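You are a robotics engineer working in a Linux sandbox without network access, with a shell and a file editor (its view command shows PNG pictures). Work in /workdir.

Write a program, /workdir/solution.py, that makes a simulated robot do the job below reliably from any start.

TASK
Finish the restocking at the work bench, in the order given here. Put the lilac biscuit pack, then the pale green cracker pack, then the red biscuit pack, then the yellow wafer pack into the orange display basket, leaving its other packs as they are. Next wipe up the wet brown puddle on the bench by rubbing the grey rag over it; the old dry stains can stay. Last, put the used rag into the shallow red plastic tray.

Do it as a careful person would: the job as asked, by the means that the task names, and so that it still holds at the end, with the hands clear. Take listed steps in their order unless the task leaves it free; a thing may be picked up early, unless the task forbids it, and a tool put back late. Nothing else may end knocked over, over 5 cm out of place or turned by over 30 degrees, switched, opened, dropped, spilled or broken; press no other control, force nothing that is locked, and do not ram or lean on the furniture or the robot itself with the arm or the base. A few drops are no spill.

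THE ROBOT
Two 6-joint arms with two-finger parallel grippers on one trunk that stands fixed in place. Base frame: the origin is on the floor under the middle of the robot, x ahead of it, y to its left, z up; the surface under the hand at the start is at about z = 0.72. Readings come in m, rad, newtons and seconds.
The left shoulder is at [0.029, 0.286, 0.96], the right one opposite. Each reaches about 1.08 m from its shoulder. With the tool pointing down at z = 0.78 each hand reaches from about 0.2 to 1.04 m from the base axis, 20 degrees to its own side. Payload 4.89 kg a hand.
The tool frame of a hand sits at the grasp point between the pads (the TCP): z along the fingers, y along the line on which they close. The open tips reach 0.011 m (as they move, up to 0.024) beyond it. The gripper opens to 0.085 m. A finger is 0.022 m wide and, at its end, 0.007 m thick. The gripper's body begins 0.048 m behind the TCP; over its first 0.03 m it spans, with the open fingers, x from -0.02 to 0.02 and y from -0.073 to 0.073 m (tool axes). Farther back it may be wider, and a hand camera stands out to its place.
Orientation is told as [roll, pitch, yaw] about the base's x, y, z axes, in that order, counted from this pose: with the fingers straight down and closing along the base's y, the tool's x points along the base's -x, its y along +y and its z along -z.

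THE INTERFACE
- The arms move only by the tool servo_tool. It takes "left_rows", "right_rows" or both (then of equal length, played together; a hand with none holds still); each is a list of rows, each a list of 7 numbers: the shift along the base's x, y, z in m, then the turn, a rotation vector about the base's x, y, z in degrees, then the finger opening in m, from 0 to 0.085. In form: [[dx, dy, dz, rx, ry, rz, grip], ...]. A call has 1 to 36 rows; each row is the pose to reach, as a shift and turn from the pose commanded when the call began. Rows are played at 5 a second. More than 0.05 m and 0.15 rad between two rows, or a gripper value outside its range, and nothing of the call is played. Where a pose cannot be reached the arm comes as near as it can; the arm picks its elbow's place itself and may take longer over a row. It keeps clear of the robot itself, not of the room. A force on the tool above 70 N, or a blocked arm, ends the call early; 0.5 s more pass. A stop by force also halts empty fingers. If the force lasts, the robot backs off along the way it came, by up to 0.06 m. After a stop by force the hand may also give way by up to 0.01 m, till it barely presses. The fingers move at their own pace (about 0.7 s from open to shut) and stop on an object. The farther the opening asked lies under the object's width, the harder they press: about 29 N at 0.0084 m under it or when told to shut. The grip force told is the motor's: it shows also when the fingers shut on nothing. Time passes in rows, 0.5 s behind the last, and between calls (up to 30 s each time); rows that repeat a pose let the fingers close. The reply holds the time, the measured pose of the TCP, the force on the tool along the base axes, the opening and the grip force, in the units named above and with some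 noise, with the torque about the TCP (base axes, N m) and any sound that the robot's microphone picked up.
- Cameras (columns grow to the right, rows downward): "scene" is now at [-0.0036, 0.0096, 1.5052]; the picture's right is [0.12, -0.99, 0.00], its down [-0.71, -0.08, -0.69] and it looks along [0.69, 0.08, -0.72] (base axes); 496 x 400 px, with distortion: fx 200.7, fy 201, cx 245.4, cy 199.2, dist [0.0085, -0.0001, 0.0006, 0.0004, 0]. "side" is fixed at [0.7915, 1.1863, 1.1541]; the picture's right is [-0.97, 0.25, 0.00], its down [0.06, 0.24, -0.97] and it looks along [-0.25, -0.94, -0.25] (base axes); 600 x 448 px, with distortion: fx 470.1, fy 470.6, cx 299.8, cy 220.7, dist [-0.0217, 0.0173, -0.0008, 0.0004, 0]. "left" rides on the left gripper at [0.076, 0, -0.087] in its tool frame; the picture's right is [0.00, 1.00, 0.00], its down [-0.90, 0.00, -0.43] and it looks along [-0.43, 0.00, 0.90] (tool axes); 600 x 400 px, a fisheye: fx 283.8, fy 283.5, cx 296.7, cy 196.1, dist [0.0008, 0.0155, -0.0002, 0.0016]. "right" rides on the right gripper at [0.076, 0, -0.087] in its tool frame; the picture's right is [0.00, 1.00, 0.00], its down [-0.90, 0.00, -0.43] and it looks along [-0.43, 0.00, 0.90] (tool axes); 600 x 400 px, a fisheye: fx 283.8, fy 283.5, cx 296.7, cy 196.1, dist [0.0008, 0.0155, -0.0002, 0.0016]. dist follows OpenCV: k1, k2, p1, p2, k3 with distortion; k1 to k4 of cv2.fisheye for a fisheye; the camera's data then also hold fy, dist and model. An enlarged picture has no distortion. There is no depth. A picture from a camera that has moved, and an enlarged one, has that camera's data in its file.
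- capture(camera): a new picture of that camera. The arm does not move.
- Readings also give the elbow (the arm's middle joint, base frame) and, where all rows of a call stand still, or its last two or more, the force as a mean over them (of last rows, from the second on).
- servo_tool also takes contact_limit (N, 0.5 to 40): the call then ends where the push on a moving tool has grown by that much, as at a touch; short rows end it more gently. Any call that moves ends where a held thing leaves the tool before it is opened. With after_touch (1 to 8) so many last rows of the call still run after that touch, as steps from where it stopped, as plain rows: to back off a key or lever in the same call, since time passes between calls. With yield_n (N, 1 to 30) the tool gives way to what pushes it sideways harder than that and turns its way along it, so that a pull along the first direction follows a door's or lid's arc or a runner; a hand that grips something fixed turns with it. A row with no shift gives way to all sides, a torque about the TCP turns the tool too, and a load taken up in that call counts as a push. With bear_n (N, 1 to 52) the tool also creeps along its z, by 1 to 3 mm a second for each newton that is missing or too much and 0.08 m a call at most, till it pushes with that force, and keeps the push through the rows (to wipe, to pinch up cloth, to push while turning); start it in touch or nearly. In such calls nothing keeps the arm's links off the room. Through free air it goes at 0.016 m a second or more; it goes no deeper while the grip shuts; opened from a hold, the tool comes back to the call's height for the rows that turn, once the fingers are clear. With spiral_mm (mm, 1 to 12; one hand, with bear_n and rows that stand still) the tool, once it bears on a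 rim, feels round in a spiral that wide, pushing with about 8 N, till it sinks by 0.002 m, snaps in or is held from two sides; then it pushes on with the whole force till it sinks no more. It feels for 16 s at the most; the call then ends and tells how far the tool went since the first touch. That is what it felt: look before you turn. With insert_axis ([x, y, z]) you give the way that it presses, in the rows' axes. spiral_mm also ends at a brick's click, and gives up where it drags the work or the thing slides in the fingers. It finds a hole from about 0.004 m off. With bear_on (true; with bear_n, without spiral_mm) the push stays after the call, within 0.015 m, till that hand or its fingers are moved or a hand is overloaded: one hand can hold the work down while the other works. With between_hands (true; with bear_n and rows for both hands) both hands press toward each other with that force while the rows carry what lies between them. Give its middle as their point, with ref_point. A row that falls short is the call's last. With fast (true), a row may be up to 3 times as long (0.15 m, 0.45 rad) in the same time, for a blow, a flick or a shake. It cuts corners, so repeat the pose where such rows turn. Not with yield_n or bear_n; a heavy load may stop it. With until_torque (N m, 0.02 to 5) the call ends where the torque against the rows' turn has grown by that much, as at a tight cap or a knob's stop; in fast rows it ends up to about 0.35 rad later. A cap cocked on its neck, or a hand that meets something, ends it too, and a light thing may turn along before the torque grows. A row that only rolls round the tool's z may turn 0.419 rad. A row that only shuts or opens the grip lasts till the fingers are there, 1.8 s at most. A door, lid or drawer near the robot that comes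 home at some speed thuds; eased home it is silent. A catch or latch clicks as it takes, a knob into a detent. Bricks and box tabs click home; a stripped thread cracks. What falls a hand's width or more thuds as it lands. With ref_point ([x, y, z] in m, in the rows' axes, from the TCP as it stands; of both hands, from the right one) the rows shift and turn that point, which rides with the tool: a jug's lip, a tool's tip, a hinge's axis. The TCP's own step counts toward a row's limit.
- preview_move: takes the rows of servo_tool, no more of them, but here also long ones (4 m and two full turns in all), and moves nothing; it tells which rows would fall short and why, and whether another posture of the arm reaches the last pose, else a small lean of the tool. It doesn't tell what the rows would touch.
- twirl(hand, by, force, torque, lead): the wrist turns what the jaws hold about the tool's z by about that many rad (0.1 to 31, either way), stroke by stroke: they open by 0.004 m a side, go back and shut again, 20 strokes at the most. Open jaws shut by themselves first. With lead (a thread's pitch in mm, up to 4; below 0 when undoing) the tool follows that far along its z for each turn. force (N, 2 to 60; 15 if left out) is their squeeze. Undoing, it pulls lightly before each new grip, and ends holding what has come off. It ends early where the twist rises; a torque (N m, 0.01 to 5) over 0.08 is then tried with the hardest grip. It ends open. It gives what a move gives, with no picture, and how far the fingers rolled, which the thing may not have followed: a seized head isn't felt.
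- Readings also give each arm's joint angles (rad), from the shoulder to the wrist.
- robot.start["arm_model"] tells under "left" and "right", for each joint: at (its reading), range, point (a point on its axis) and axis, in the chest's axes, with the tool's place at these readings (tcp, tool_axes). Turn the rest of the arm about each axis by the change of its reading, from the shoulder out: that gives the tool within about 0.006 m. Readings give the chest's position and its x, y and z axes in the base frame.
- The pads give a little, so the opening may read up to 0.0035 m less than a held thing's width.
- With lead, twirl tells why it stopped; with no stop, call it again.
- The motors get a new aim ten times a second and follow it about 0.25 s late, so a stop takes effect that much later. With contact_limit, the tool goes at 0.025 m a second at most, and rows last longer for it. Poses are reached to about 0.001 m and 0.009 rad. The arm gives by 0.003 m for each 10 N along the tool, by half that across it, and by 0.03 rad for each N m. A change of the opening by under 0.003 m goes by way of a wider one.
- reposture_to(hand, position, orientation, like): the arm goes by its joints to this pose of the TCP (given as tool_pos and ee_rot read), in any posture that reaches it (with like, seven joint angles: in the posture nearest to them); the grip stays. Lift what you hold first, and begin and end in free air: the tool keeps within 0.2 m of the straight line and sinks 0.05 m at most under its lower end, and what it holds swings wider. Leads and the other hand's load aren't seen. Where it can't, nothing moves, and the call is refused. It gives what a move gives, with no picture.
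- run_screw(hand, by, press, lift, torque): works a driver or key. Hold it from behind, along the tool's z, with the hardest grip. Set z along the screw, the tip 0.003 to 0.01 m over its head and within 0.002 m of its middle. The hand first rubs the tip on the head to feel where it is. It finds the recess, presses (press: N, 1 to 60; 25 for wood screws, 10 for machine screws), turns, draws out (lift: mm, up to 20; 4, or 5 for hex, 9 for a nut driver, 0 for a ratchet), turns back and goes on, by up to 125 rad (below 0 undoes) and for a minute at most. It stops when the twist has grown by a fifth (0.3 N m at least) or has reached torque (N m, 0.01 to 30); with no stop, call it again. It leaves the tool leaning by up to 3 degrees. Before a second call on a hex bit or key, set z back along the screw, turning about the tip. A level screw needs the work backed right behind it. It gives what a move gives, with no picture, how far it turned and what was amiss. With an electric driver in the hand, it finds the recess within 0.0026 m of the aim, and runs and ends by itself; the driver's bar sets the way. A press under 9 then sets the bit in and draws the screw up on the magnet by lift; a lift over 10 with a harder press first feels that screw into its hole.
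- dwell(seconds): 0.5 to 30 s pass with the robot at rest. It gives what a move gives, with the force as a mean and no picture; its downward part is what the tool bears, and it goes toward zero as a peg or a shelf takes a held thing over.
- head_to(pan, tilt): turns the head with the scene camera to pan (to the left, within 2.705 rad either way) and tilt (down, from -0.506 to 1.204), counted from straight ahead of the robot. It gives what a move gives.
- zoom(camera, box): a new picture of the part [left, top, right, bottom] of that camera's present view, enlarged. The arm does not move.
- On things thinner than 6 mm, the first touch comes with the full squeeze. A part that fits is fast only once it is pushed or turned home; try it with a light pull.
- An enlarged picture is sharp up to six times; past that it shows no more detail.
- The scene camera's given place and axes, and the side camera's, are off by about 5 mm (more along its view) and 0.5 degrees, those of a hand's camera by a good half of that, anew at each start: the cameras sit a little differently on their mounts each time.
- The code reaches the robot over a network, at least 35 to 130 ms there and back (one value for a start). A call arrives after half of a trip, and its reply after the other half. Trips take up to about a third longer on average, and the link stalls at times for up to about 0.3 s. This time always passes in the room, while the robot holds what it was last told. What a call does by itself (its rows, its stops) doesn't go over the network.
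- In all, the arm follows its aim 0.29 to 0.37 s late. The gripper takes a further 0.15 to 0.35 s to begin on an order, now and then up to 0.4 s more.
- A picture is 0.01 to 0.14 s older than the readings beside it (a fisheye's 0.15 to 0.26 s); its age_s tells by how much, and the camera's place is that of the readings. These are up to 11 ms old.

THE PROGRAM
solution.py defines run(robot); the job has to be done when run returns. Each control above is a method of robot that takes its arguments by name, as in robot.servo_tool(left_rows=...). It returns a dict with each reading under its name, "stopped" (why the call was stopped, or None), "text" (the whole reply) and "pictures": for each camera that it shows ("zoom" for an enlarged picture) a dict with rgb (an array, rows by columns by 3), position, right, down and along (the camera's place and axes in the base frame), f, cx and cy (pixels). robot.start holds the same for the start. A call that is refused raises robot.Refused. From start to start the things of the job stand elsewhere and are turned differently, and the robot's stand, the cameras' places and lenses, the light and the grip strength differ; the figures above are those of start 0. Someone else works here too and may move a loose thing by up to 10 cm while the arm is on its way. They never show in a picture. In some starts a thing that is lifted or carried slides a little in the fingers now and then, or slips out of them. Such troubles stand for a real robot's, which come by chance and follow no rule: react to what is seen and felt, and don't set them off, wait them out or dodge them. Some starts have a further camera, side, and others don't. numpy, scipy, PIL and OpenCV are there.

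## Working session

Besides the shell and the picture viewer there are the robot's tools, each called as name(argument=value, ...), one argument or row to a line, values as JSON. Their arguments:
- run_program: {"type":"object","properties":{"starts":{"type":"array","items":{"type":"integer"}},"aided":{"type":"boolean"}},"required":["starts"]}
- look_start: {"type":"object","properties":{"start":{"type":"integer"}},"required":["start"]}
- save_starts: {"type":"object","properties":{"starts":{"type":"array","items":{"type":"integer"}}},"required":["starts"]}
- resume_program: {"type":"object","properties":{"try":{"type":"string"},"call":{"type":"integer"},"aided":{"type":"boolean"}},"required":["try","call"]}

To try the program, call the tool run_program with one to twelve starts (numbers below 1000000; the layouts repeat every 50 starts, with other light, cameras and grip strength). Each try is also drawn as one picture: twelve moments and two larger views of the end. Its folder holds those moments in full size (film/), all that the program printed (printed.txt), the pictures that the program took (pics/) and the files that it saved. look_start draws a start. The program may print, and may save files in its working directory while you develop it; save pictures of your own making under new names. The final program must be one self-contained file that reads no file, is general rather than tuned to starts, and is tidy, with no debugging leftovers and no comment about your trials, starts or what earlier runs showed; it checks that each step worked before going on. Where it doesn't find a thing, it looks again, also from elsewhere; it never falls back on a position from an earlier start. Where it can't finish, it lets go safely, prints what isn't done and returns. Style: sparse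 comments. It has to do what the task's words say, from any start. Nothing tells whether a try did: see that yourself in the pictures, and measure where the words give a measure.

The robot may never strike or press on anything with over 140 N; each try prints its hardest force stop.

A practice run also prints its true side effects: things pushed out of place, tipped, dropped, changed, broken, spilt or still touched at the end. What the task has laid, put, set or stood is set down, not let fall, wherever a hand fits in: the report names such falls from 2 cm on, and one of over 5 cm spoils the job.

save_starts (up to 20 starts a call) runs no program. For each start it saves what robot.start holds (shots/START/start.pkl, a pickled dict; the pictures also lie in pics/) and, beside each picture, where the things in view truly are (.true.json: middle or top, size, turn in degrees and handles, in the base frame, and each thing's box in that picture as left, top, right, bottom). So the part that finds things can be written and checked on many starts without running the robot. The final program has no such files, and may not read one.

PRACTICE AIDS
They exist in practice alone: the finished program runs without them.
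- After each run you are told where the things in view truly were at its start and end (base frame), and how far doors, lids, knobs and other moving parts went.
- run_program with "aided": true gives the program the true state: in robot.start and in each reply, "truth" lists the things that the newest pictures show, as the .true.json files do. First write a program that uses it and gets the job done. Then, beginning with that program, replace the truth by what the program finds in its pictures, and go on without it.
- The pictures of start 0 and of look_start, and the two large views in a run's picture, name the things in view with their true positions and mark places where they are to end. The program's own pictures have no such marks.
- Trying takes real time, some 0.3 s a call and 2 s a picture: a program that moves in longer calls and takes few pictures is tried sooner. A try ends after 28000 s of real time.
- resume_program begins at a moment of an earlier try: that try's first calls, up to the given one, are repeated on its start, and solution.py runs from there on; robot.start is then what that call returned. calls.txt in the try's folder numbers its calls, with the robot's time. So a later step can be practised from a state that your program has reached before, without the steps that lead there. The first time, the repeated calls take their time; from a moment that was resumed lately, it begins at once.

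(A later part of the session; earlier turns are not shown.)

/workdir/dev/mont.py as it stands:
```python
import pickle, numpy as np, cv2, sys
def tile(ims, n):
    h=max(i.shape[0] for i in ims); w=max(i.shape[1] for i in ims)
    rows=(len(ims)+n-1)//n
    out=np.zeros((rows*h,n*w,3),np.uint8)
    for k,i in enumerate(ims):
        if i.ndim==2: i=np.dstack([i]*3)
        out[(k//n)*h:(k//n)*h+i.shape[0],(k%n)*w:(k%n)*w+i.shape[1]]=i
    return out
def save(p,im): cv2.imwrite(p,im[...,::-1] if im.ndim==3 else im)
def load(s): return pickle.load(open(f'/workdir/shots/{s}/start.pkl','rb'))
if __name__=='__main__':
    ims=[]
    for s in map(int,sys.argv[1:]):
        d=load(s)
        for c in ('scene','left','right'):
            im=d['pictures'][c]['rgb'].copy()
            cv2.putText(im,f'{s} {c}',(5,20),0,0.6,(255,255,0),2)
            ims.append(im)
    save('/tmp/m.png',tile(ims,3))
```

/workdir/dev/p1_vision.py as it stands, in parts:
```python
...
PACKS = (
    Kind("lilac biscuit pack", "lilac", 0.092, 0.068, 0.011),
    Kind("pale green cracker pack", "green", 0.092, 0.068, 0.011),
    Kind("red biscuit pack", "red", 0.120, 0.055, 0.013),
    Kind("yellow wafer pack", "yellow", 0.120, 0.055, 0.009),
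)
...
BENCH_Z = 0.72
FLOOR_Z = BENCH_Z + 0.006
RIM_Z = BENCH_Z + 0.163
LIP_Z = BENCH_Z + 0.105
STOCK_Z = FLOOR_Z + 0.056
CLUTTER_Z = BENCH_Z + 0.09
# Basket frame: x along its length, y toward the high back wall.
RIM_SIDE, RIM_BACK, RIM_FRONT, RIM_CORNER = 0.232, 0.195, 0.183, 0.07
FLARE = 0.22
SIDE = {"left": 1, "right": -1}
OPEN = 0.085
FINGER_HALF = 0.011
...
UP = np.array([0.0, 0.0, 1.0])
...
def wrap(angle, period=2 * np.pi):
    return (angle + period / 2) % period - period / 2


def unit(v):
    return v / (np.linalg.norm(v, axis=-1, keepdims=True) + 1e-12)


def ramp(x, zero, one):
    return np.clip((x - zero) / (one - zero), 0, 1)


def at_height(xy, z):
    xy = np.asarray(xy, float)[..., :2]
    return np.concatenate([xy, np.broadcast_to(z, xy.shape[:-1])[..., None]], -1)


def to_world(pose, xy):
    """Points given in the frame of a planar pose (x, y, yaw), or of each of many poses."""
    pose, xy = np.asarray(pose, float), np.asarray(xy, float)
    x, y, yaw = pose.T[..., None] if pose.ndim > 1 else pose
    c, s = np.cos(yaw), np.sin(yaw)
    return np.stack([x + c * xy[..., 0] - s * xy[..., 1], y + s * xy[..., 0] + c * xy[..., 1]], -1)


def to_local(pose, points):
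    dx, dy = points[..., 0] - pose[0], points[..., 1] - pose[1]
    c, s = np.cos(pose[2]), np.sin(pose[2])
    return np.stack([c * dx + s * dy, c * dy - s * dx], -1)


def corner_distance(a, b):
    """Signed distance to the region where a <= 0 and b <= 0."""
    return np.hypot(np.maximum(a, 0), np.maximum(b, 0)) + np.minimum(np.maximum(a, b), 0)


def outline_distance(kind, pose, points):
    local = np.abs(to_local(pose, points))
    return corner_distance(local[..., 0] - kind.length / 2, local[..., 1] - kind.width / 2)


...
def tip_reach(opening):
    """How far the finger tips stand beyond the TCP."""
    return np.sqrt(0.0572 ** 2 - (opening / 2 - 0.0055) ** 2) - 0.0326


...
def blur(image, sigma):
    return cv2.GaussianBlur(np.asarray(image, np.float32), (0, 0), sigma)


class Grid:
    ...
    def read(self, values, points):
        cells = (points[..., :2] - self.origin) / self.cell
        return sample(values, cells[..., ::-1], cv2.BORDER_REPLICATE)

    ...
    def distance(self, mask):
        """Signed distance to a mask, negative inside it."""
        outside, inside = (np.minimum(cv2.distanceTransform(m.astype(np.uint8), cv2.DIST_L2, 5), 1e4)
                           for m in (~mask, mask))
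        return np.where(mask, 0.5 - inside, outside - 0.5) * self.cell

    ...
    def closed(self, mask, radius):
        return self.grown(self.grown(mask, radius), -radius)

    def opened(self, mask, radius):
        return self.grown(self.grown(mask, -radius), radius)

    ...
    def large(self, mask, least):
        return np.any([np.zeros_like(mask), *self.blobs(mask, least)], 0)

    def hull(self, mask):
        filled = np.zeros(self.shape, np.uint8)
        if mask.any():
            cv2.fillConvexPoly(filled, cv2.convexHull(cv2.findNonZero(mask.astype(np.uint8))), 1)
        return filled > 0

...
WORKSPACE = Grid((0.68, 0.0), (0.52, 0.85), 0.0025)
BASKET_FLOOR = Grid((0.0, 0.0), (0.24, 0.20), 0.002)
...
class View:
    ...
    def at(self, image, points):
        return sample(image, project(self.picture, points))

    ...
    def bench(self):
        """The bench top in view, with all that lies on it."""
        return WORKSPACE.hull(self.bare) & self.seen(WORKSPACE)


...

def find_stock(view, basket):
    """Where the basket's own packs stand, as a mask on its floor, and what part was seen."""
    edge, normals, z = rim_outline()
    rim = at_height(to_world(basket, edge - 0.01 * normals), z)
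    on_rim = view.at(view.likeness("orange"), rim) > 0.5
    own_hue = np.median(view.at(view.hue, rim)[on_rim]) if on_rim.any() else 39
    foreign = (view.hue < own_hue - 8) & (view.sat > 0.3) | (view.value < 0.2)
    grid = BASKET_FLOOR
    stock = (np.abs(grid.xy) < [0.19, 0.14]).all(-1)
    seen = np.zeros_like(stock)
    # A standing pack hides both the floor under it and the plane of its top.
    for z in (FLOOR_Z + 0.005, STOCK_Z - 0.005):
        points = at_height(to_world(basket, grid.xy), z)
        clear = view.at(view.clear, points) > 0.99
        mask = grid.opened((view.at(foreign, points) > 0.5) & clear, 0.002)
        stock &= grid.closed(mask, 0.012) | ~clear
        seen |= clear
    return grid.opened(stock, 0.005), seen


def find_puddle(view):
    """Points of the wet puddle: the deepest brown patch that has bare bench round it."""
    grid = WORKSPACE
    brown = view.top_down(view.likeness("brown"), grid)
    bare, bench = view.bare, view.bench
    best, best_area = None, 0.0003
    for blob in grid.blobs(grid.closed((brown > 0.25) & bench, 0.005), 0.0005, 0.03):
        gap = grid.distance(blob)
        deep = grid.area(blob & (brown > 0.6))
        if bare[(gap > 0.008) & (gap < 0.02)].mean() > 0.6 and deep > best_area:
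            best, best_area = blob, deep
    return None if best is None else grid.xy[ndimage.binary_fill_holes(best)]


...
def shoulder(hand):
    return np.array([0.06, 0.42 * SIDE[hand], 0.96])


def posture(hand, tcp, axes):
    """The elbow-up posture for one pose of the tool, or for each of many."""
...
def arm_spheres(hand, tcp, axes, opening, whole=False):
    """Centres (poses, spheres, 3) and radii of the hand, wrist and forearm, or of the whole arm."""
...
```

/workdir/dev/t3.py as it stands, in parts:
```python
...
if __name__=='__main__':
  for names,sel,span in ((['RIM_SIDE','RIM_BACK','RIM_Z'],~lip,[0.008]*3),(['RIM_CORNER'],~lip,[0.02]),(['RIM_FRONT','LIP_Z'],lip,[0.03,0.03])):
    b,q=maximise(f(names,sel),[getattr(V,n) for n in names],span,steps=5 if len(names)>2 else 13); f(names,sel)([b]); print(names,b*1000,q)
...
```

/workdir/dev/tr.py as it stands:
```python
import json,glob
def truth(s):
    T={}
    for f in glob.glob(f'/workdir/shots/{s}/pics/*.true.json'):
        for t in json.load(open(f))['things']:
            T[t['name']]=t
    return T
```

View /tmp/m.png

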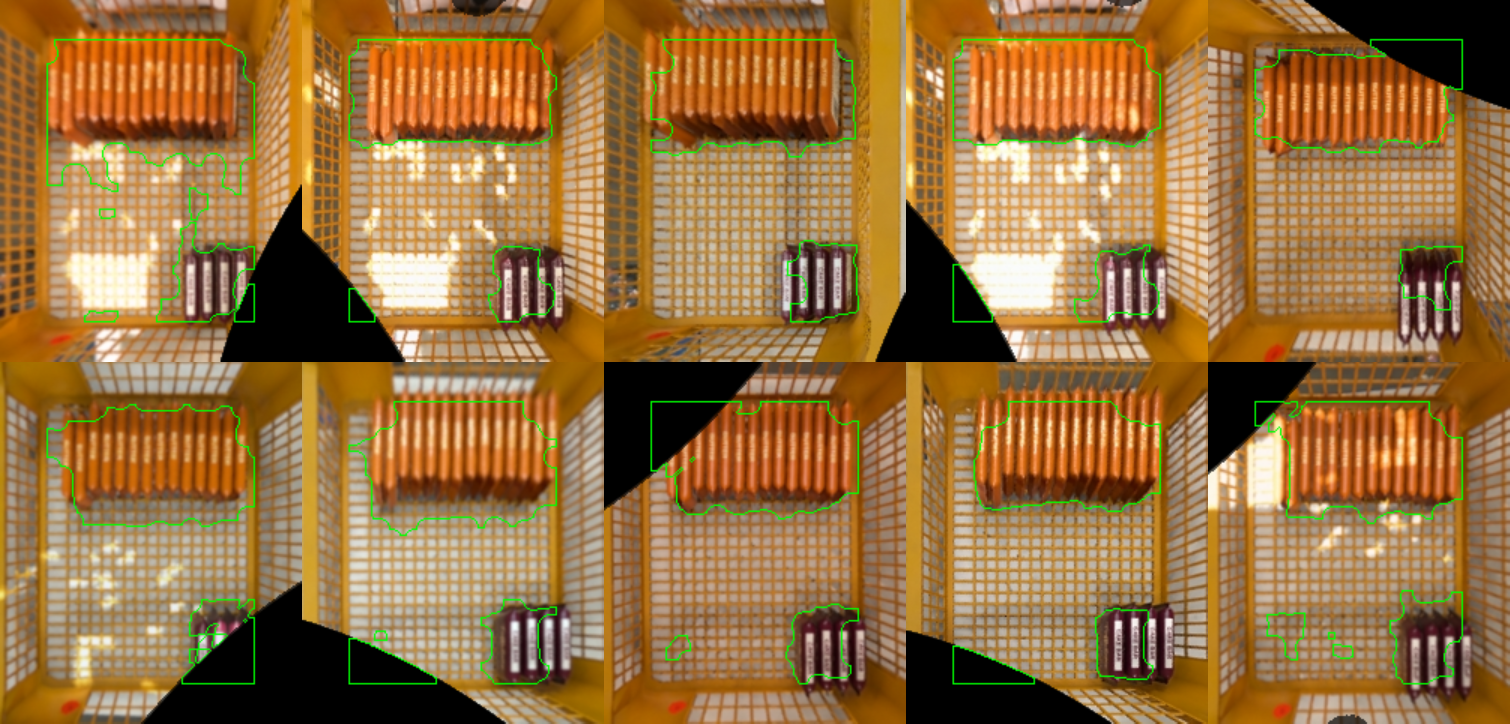

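```bash
cd /workdir/dev; python3 - <<'E'
s=open('p1_vision.py').read()
s=s.replace("0.232, 0.195, 0.183, 0.07","0.23, 0.1925, 0.179, 0.062").replace("BENCH_Z + 0.163","BENCH_Z + 0.164").replace("LIP_Z = BENCH_Z + 0.105","LIP_Z = BENCH_Z + 0.074")
a=s.index('def find_stock'); b=s.index('def find_puddle')
s=s[:a]+'''def find_stock(view, basket):
    """Where the basket's own packs stand, as a mask on its floor, and what part of that was seen."""
    grid = BASKET_FLOOR
    redness = np.log((view.rgb[..., 0] + 0.01) / (view.rgb[..., 1] + 0.01))
    inside = (np.abs(grid.xy) < [0.19, 0.14]).all(-1)
    stock, seen, limit = inside.copy(), np.zeros_like(inside), None
    # A standing pack hides the floor under it as well as a plane near its top.
    for z in (FLOOR_Z + 0.004, STOCK_Z - 0.018):
        points = at_height(to_world(basket, grid.xy), z)
        clear = view.at(view.clear, points) > 0.99
        red, value = view.at(redness, points), view.at(view.value, points)
        if not (clear & inside).any():
            break
        if limit is None:
            limit = np.percentile(blur(red, 3)[clear & inside], 40) + 0.28
        foreign = (red > limit) | (value < 0.4 * np.median(value[clear & inside]))
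        foreign = grid.closed(grid.large(foreign & clear, 0.0002), 0.007)
        blobs = grid.blobs(grid.opened(ndimage.binary_fill_holes(foreign) & inside, 0.008), 0.001)
        stock &= np.any([~clear] + [grid.hull(blob) for blob in blobs], 0)
        seen |= clear
    return stock, seen


'''+s[b:]
open('p1_vision.py','w').write(s)
s=open('t3.py').read()
s=s.replace("for names,sel,span in (","for names,sel,span in 0*(")
open('t3.py','w').write(s)
E
python3 t3.py
```

```text
[0.4 1.4 0.2] 0.85; -0.052 0.116
[0.1 0.8 0.2] 0.97; -0.054 0.092
[-1.  -1.7  0.1] 0.96; -0.048 0.09
[ 0.6 -2.6 -0.1] 1.0; -0.054 0.092
[ 0.3 -0.  -0.3] 0.97; -0.05 0.094
[-1.3  1.8  0. ] 1.0; -0.05 0.096
[ 1.2 -0.6 -0.2] 0.95; -0.052 0.09
[ 1.1 -2.8 -0.2] 0.98; -0.05 0.092
[0.3 2.  0. ] 0.96; -0.052 0.09
[ 0.9 -1.5 -0.3] 0.96; -0.05 0.094
```

View /tmp/m.png

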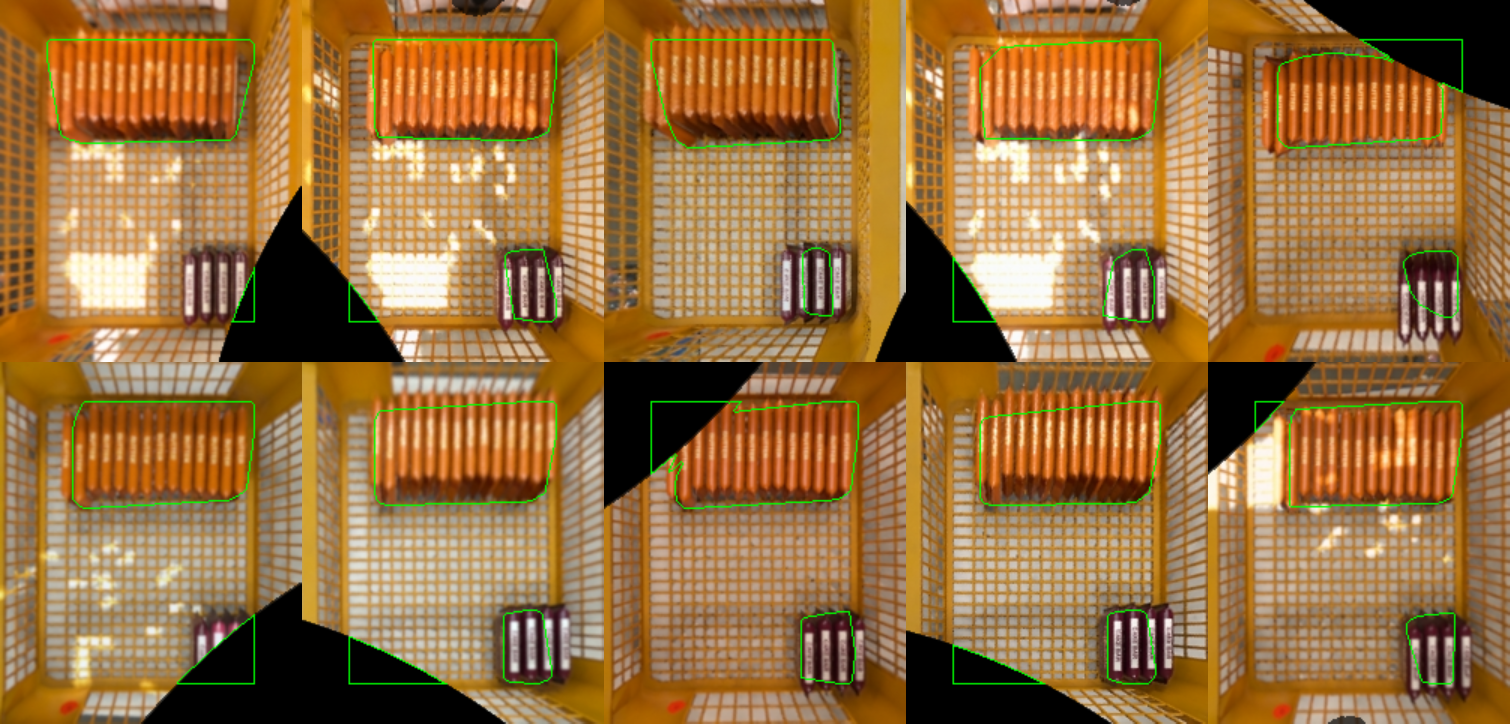

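```bash
cd /workdir/dev; python3 - <<'E'
s=open('p1_vision.py').read()
a=s.index('def find_stock'); b=s.index('def find_puddle')
s=s[:a]+'''def find_stock(view, basket):
    """Where the basket's own packs stand, as a mask on its floor, and what part of that was seen."""
    grid = BASKET_FLOOR
    # Near zero for any blend of the orange lattice and the bench under it.
    purple = view.rgb @ np.float32([1, -2, 1]) / (view.rgb.sum(2) + 0.05)
    inside = (np.abs(grid.xy) < [0.19, 0.14]).all(-1)
    stock, seen = inside.copy(), np.zeros_like(inside)
    # A standing pack hides the floor under it as well as a plane near its top.
    for z in (FLOOR_Z + 0.004, STOCK_Z - 0.018):
        points = at_height(to_world(basket, grid.xy), z)
        clear = (view.at(view.clear, points) > 0.99) & inside
        if not clear.any():
            continue
        tint = view.at(purple, points)
        foreign = grid.large((tint > np.percentile(blur(tint, 3)[clear], 40) + 0.065) & clear, 0.0002)
        foreign = grid.opened(ndimage.binary_fill_holes(grid.closed(foreign, 0.008)), 0.008)
        stock &= np.any([~clear] + [grid.hull(blob) for blob in grid.blobs(foreign, 0.001)], 0)
        seen |= clear
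    return stock, seen


'''+s[b:]
open('p1_vision.py','w').write(s)
E
python3 t3.py | cut -d';' -f2 | tr '\n' ';'
```

```text
 -0.052 0.094; -0.052 0.092; -0.05 0.09; -0.054 0.094; -0.048 0.094; -0.05 0.096; -0.052 0.09; -0.05 0.092; -0.052 0.09; -0.05 0.096;
```

View /tmp/m.png

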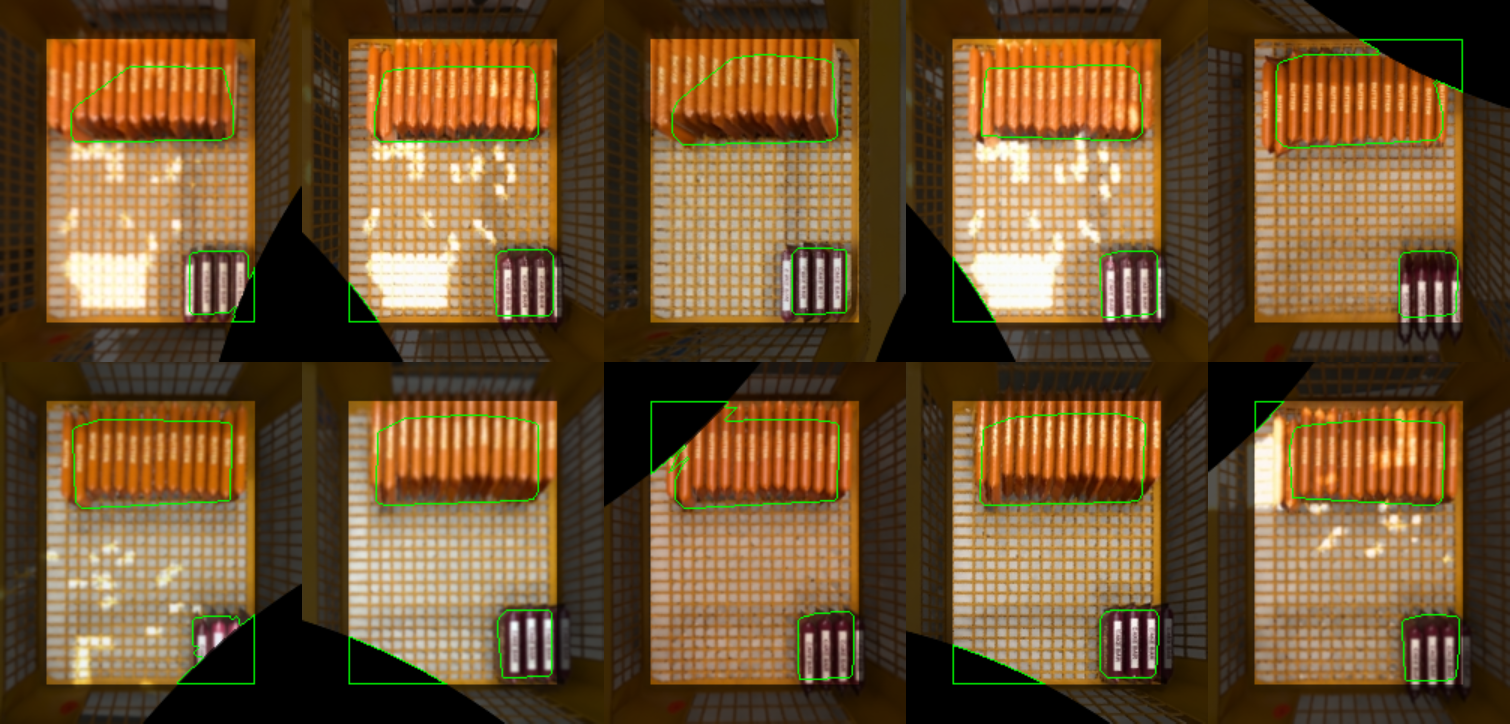

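```bash
cd /workdir/dev; cat > p2_plan.py <<'E'


# ---------------------------------------------------------------- planning

STRETCH_RANGE = (0.15, 0.810)
ROLL_LIMIT = 2.9
TIP_GAP = 0.0015
RELEASE_GAP = 0.007
TRUNK_FRONT, TRUNK_TOP = 0.18, 0.80
CARRY_Z = RIM_Z + 0.04

# A grip: the tool's lean about its closing line, and its shift along the pack.
Grip = namedtuple("Grip", "lean shift")
Plan = namedtuple("Plan", "hand grip place entry rpy spot top clearance score")


def grip_pose(kind, grip, bottom, turn):
    """TCP and rotation of the hand, for a pack with the middle of its underside at bottom."""
    lean, shift = np.broadcast_arrays(*grip)
    rotation = turn * Rotation.from_rotvec(lean[..., None] * [0, 1, 0])
    tip = np.stack([shift, 0 * shift, TIP_GAP + FINGER_HALF * np.abs(np.sin(lean))], -1)
    return bottom + turn.apply(tip) + rotation.apply(UP) * tip_reach(kind.width), rotation


def bench_pose(kind, grip, pose):
    """TCP and rotation of the hand, for a pack that lies on the bench."""
    return grip_pose(kind, grip, at_height(pose, BENCH_Z), Rotation.from_rotvec(pose[2] * UP))


def approach_opening(kind):
    return min(OPEN, kind.width + 0.022)


def overreach(hand, tcp, axes):
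    arm = posture(hand, tcp, axes)
    return np.maximum.reduce([0 * arm.roll, arm.stretch - STRETCH_RANGE[1],
                              STRETCH_RANGE[0] - arm.stretch, 0.1 * (np.abs(arm.roll) - ROLL_LIMIT)])


def wall_distance(basket, points):
    """Distance to the basket's flared walls."""
    x, y = np.moveaxis(to_local(basket, points), -1, 0)
    rise = ramp(points[..., 2], BENCH_Z, RIM_Z)
    corner = 0.025 + 0.015 * rise
    outward = corner_distance(np.abs(x) - 0.187 - 0.021 * rise + corner,
                              np.abs(y) - 0.134 - 0.035 * rise + corner) - corner
    thickness = 0.01 + 0.014 * rise
    top = np.where(y < 0, LIP_Z + (RIM_Z - LIP_Z) * ramp(np.abs(x), 0.11, 0.17), RIM_Z)
    return corner_distance(np.maximum(-outward, outward - thickness), points[..., 2] - top)


class Scene:
    """What is known of the bench and the basket, and the plans that follow from it."""

    def __init__(self):
        self.basket = None
        self.stock = None
        self.clutter = np.ones(WORKSPACE.shape)
        self.packs = {}
        self.laid = {}
        self.blocked = []
        self.random = np.random.default_rng(0)

    def in_basket(self, point):
        return bool((np.abs(to_local(self.basket, point)) < [0.2, 0.155]).all())

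    def support(self, local, margin):
        """Height of what lies in the basket, with the outlines grown by a margin."""
        height = np.full(local.shape[:-1], FLOOR_Z)
        for kind, (spot, top) in self.laid.items():
            height = np.where(outline_distance(kind, spot, local) < margin, np.maximum(height, top), height)
        return height

    def pick_margin(self, hand, kind, grip, pose):
        """Room round the hand as it picks a pack from the bench, for each of many grips."""
        tcp, rotation = bench_pose(kind, grip, pose)
        axes = rotation.as_matrix() * [-1, 1, -1]
        points, radii = arm_spheres(hand, tcp, axes, approach_opening(kind))
        z = points[..., 2]
        gaps = [wall_distance(self.basket, points + rise * UP) - 0.003 for rise in (0, 0.05, 0.1, 0.15)]
        gaps.append(corner_distance(WORKSPACE.read(self.clutter, points), z - CLUTTER_Z))
        gaps.append(corner_distance(points[..., 0] - TRUNK_FRONT, z - TRUNK_TOP) - 0.01)
        gaps += [corner_distance(outline_distance(other, place, points), z - BENCH_Z - other.height) + 0.008
                 for other, place in self.packs.items() if other is not kind]
        return np.minimum((np.minimum.reduce(gaps) - radii).min(1), 0.02) - 3 * overreach(hand, tcp, axes)

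    def pick_options(self, hand, kind, grip):
        """The pack's pose as taken from either end, each with its margin."""
        poses = [self.packs[kind] + turn * UP for turn in (0, np.pi)]
        grip = Grip(*map(np.atleast_1d, grip))
        return [(self.pick_margin(hand, kind, grip, pose), pose) for pose in poses]

    def _judge(self, hand, kind, trials, held):
        x, y, yaw, roll, pitch, lean, shift, back = trials.T
        grip = Grip(lean, shift)
        turn = Rotation.from_euler("xyz", np.column_stack([roll, pitch, yaw + self.basket[2]]))
        bottom = at_height(to_world(self.basket, trials[:, :2]), 0.0)
        tcp, rotation = grip_pose(kind, grip, bottom, turn)
        axes = rotation.as_matrix() * [-1, 1, -1]

        outline = [(a * kind.length / 2, b * kind.width / 2, 0) for a in (-1, -0.5, 0, 0.5, 1) for b in (-1, 0, 1)]
        pack = bottom[:, None] + np.array(outline) @ turn.as_matrix().transpose(0, 2, 1)
        tips = [(a * FINGER_HALF, b * (kind.width / 2 + 0.01), tip_reach(kind.width))
                for a in (-1, 1) for b in (-1, 1)]
        lowest = np.concatenate([pack, tcp[:, None] + np.array(tips) @ axes.transpose(0, 2, 1)], 1)
        height = (self.support(to_local(self.basket, lowest), 0.007) - lowest[..., 2]).max(1)
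        rest = self.support(trials[:, :2], -0.016)
        fall = height - rest

        tcp, pack = tcp + height[:, None] * UP, pack + height[:, None, None] * UP
        points, radii = arm_spheres(hand, tcp, axes, kind.width + RELEASE_GAP)
        points, radii = np.concatenate([points, pack], 1), np.append(radii, np.full(len(outline), 0.002))
        way_out = at_height(back[:, None] * unit((shoulder(hand) - tcp)[:, :2]), CARRY_Z - pack[..., 2].min(1))
        clearance = np.full(len(trials), 0.022)
        for part in (0, 0.25, 0.5, 0.75):
            moved = points + part * way_out[:, None]
            gap = wall_distance(self.basket, moved)
            if part < 0.5:
                beside = BASKET_FLOOR.read(self.stock, to_local(self.basket, moved))
                gap = np.minimum(gap, corner_distance(beside, moved[..., 2] - STOCK_Z))
            clearance = np.minimum(clearance, (gap - radii).min(1))
        clearance -= 3 * (overreach(hand, tcp, axes) + overreach(hand, tcp + way_out, axes))

        score = clearance - 0.5 * fall - 3 * np.maximum(fall - 0.011, 0) - 0.002 * (rest > FLOOR_Z) \
            - 0.05 * (rest - FLOOR_Z) - 0.01 * back
        if not held:
            margin = np.maximum(*(m for m, _ in self.pick_options(hand, kind, grip)))
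            score -= 0.025 * lean ** 2 + 0.2 * np.abs(shift) + 0.5 * (0.02 - margin) \
                + 3 * np.maximum(0.008 - margin, 0)
        return Plan(hand, grip, tcp, tcp + way_out, rotation, trials[:, :3], rest + kind.height, clearance, score)

    def plan(self, hand, kind, grip=None):
        """Search for the roomiest way to lay a pack in the basket, with any grip or a given one."""
        high = np.array([0.14, 0.10, np.pi, 0.28, 0.2, 0.5, 0.28 * kind.length, 0.05])
        low = np.append(-high[:-1], 0)
        if grip is not None:
            low[5:7] = high[5:7] = grip

        def scored(trials):
            score = self._judge(hand, kind, trials, grip is not None).score
            for spot in self.blocked:
                score -= 0.01 * ((np.linalg.norm(trials[:, :2] - spot[:2], axis=1) < 0.02)
                                 & (np.abs(wrap(trials[:, 2] - spot[2])) < 0.4))
            return score

        pool = self.random.uniform(low, high, (3000, len(high)))
        pool[:, 3:5] *= self.random.uniform(size=(len(pool), 1))
        scores = scored(pool)
        for spread in np.geomspace(0.2, 0.012, 14):
            # The best of each sector of yaw breed, so that no way of holding the pack dies out early.
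            sector = np.floor(pool[:, 2] / (np.pi / 4))
            order = np.argsort(-scores)
            keep = np.concatenate([order[sector[order] == s][:3] for s in np.unique(sector)] + [order[:12]])
            children = np.repeat(pool[keep], 16, 0)
            children += self.random.normal(size=children.shape) * (high - low) * spread \
                * self.random.uniform(0.2, 1, (len(children), 1))
            children[:, 2] = wrap(children[:, 2])
            children = children.clip(low, high)
            keep = np.unique(keep)
            pool, scores = np.vstack([pool[keep], children]), np.append(scores[keep], scored(children))
        best = self._judge(hand, kind, pool[[scores.argmax()]], grip is not None)
        return Plan(hand, Grip(best.grip.lean[0], best.grip.shift[0]), best.place[0], best.entry[0],
                    best.rpy.as_euler("xyz")[0], best.spot[0], best.top[0], best.clearance[0], best.score[0])
E
cat p1_vision.py p2_plan.py > lib.py; cat > t4.py <<'E'
from lib import *
from tr import truth
import time,sys
np.set_printoptions(precision=0,suppress=True,linewidth=200)
N=['tea biscuit pack','cracker pack','cream biscuit pack','wafer pack']
for s in map(int,sys.argv[1:]):
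    T=truth(s); rag=np.array(T['dust rag']['centre'][:2]); t=T.get('orange display basket',{'top':rag+[0.284,-0.369],'yaw':90})
    S=Scene(); S.basket=np.array([*t['top'][:2],np.radians(t['yaw'])]); x,y=np.moveaxis(BASKET_FLOOR.xy,-1,0)
    S.stock=BASKET_FLOOR.distance((x<-0.049)&(y>-0.105)|(x>0.086)&(y>0.052))
    S.packs={k:np.array([*T[n]['centre'][:2],np.radians(T[n]['yaw'])]) for k,n in zip(PACKS,N)}
    print('start',s,S.basket*100)
    for k in PACKS:
        t0=time.time(); P=[S.plan(h,k) for h in SIDE]; p=max(P,key=lambda p:p.score)
        print('  ',k.colour,[round(q.score*1000) for q in P],p.hand,'clr %.0f lean %.0f shift %.0f'%(p.clearance*1000,np.degrees(p.grip.lean),p.grip.shift*1000),'spot',p.spot*[1000,1000,57.3],'rpy',np.degrees(p.rpy),'top %.3f z %.3f'%(p.top,p.place[2]),'%.1fs'%(time.time()-t0))
        S.laid[k]=(p.spot,p.top); del S.packs[k]
E
python3 t4.py 0 21 7 1 17 29
```

```text
start 0 [101.   2. 157.]
   lilac [12, 3] left clr 18 lean 14 shift -0 spot [28. 18. 44.] rpy [ -9.  19. 132.] top 0.737 z 0.755 1.4s
   green [12, 5] left clr 22 lean 18 shift 13 spot [30.  5. 53.] rpy [ -7.  19. 141.] top 0.748 z 0.762 1.3s
   red [12, 9] left clr 22 lean -17 shift -0 spot [ 26.  -2. -95.] rpy [-15. -21.  -1.] top 0.761 z 0.780 1.2s
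   yellow [13, 9] left clr 22 lean 20 shift -0 spot [23. 16. 97.] rpy [   0.   26. -172.] top 0.770 z 0.787 1.2s
start 21 [101.  -3. 157.]
   lilac [7, 11] right clr 18 lean -16 shift -0 spot [19. 46. -0.] rpy [-13. -15.  93.] top 0.737 z 0.754 1.3s
   green [9, 8] left clr 18 lean -22 shift -2 spot [  28.   29. -142.] rpy [  8. -22. -55.] top 0.748 z 0.763 1.3s
   red [4, 12] right clr 22 lean 19 shift 14 spot [ 38.  27. 136.] rpy [   5.   20. -132.] top 0.761 z 0.774 1.2s
   yellow [-253, 13] right clr 22 lean 22 shift -1 spot [20. 34. 80.] rpy [ -4.  23. 168.] top 0.770 z 0.787 1.2s
start 7 [ 96.  -3. 157.]
   lilac [17, 17] left clr 22 lean -13 shift -3 spot [ 92. -23. -91.] rpy [ -7. -15.   0.] top 0.737 z 0.752 1.3s
   green [17, 15] left clr 22 lean -17 shift -0 spot [  93.  -21. -100.] rpy [  0. -17. -10.] top 0.748 z 0.758 1.3s
   red [15, 6] left clr 22 lean -20 shift -4 spot [  83.  -34. -100.] rpy [ -0. -20. -10.] top 0.761 z 0.772 1.2s
   yellow [15, 5] left clr 22 lean -17 shift -1 spot [ 95. -31. -93.] rpy [ -6. -17.  -2.] top 0.770 z 0.785 1.2s
start 1 [ 91.  -3. 157.]
   lilac [13, 13] left clr 22 lean -12 shift -11 spot [ 46. -22. -94.] rpy [ -0. -12.  -4.] top 0.737 z 0.746 1.3s
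   green [19, 18] left clr 22 lean -8 shift -0 spot [  54.  -14. -130.] rpy [  0.  -8. -40.] top 0.748 z 0.757 1.4s
   red [18, 18] right clr 22 lean -4 shift 0 spot [ 41.  -4. -41.] rpy [  1. -10.  49.] top 0.761 z 0.770 1.6s
   yellow [16, 18] right clr 22 lean -3 shift -0 spot [ 24.  19. -75.] rpy [ 0. -2. 15.] top 0.770 z 0.783 1.6s
start 17 [92.  1.  3.]
   lilac [-216, 20] right clr 22 lean 14 shift -0 spot [  38.  -48. -151.] rpy [  -0.   15. -149.] top 0.737 z 0.747 1.5s
   green [15, 18] right clr 22 lean -12 shift -0 spot [ 28. -51.   1.] rpy [  0. -13.   3.] top 0.748 z 0.758 1.4s
   red [15, 17] right clr 22 lean -16 shift -0 spot [ 38. -66.  -2.] rpy [  1. -16.   0.] top 0.761 z 0.772 1.3s
   yellow [-467, 17] right clr 22 lean -13 shift -0 spot [ 38. -74.   6.] rpy [  0. -13.   8.] top 0.770 z 0.785 1.3s
start 29 [  93.    1. -312.]
   lilac [22, 22] left clr 22 lean 0 shift 0 spot [ 70. -42.  93.] rpy [ -0.   0. -86.] top 0.737 z 0.745 1.4s
   green [18, 19] right clr 22 lean -0 shift 0 spot [ 84. -52. -88.] rpy [-7. -0. 93.] top 0.748 z 0.755 1.4s
   red [19, 19] left clr 22 lean 0 shift -0 spot [ 78. -45.  49.] rpy [  -0.    0. -130.] top 0.761 z 0.770 1.3s
   yellow [-690, 18] right clr 22 lean 1 shift 0 spot [100. -33.  46.] rpy [   0.    2. -133.] top 0.770 z 0.783 1.4s
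```

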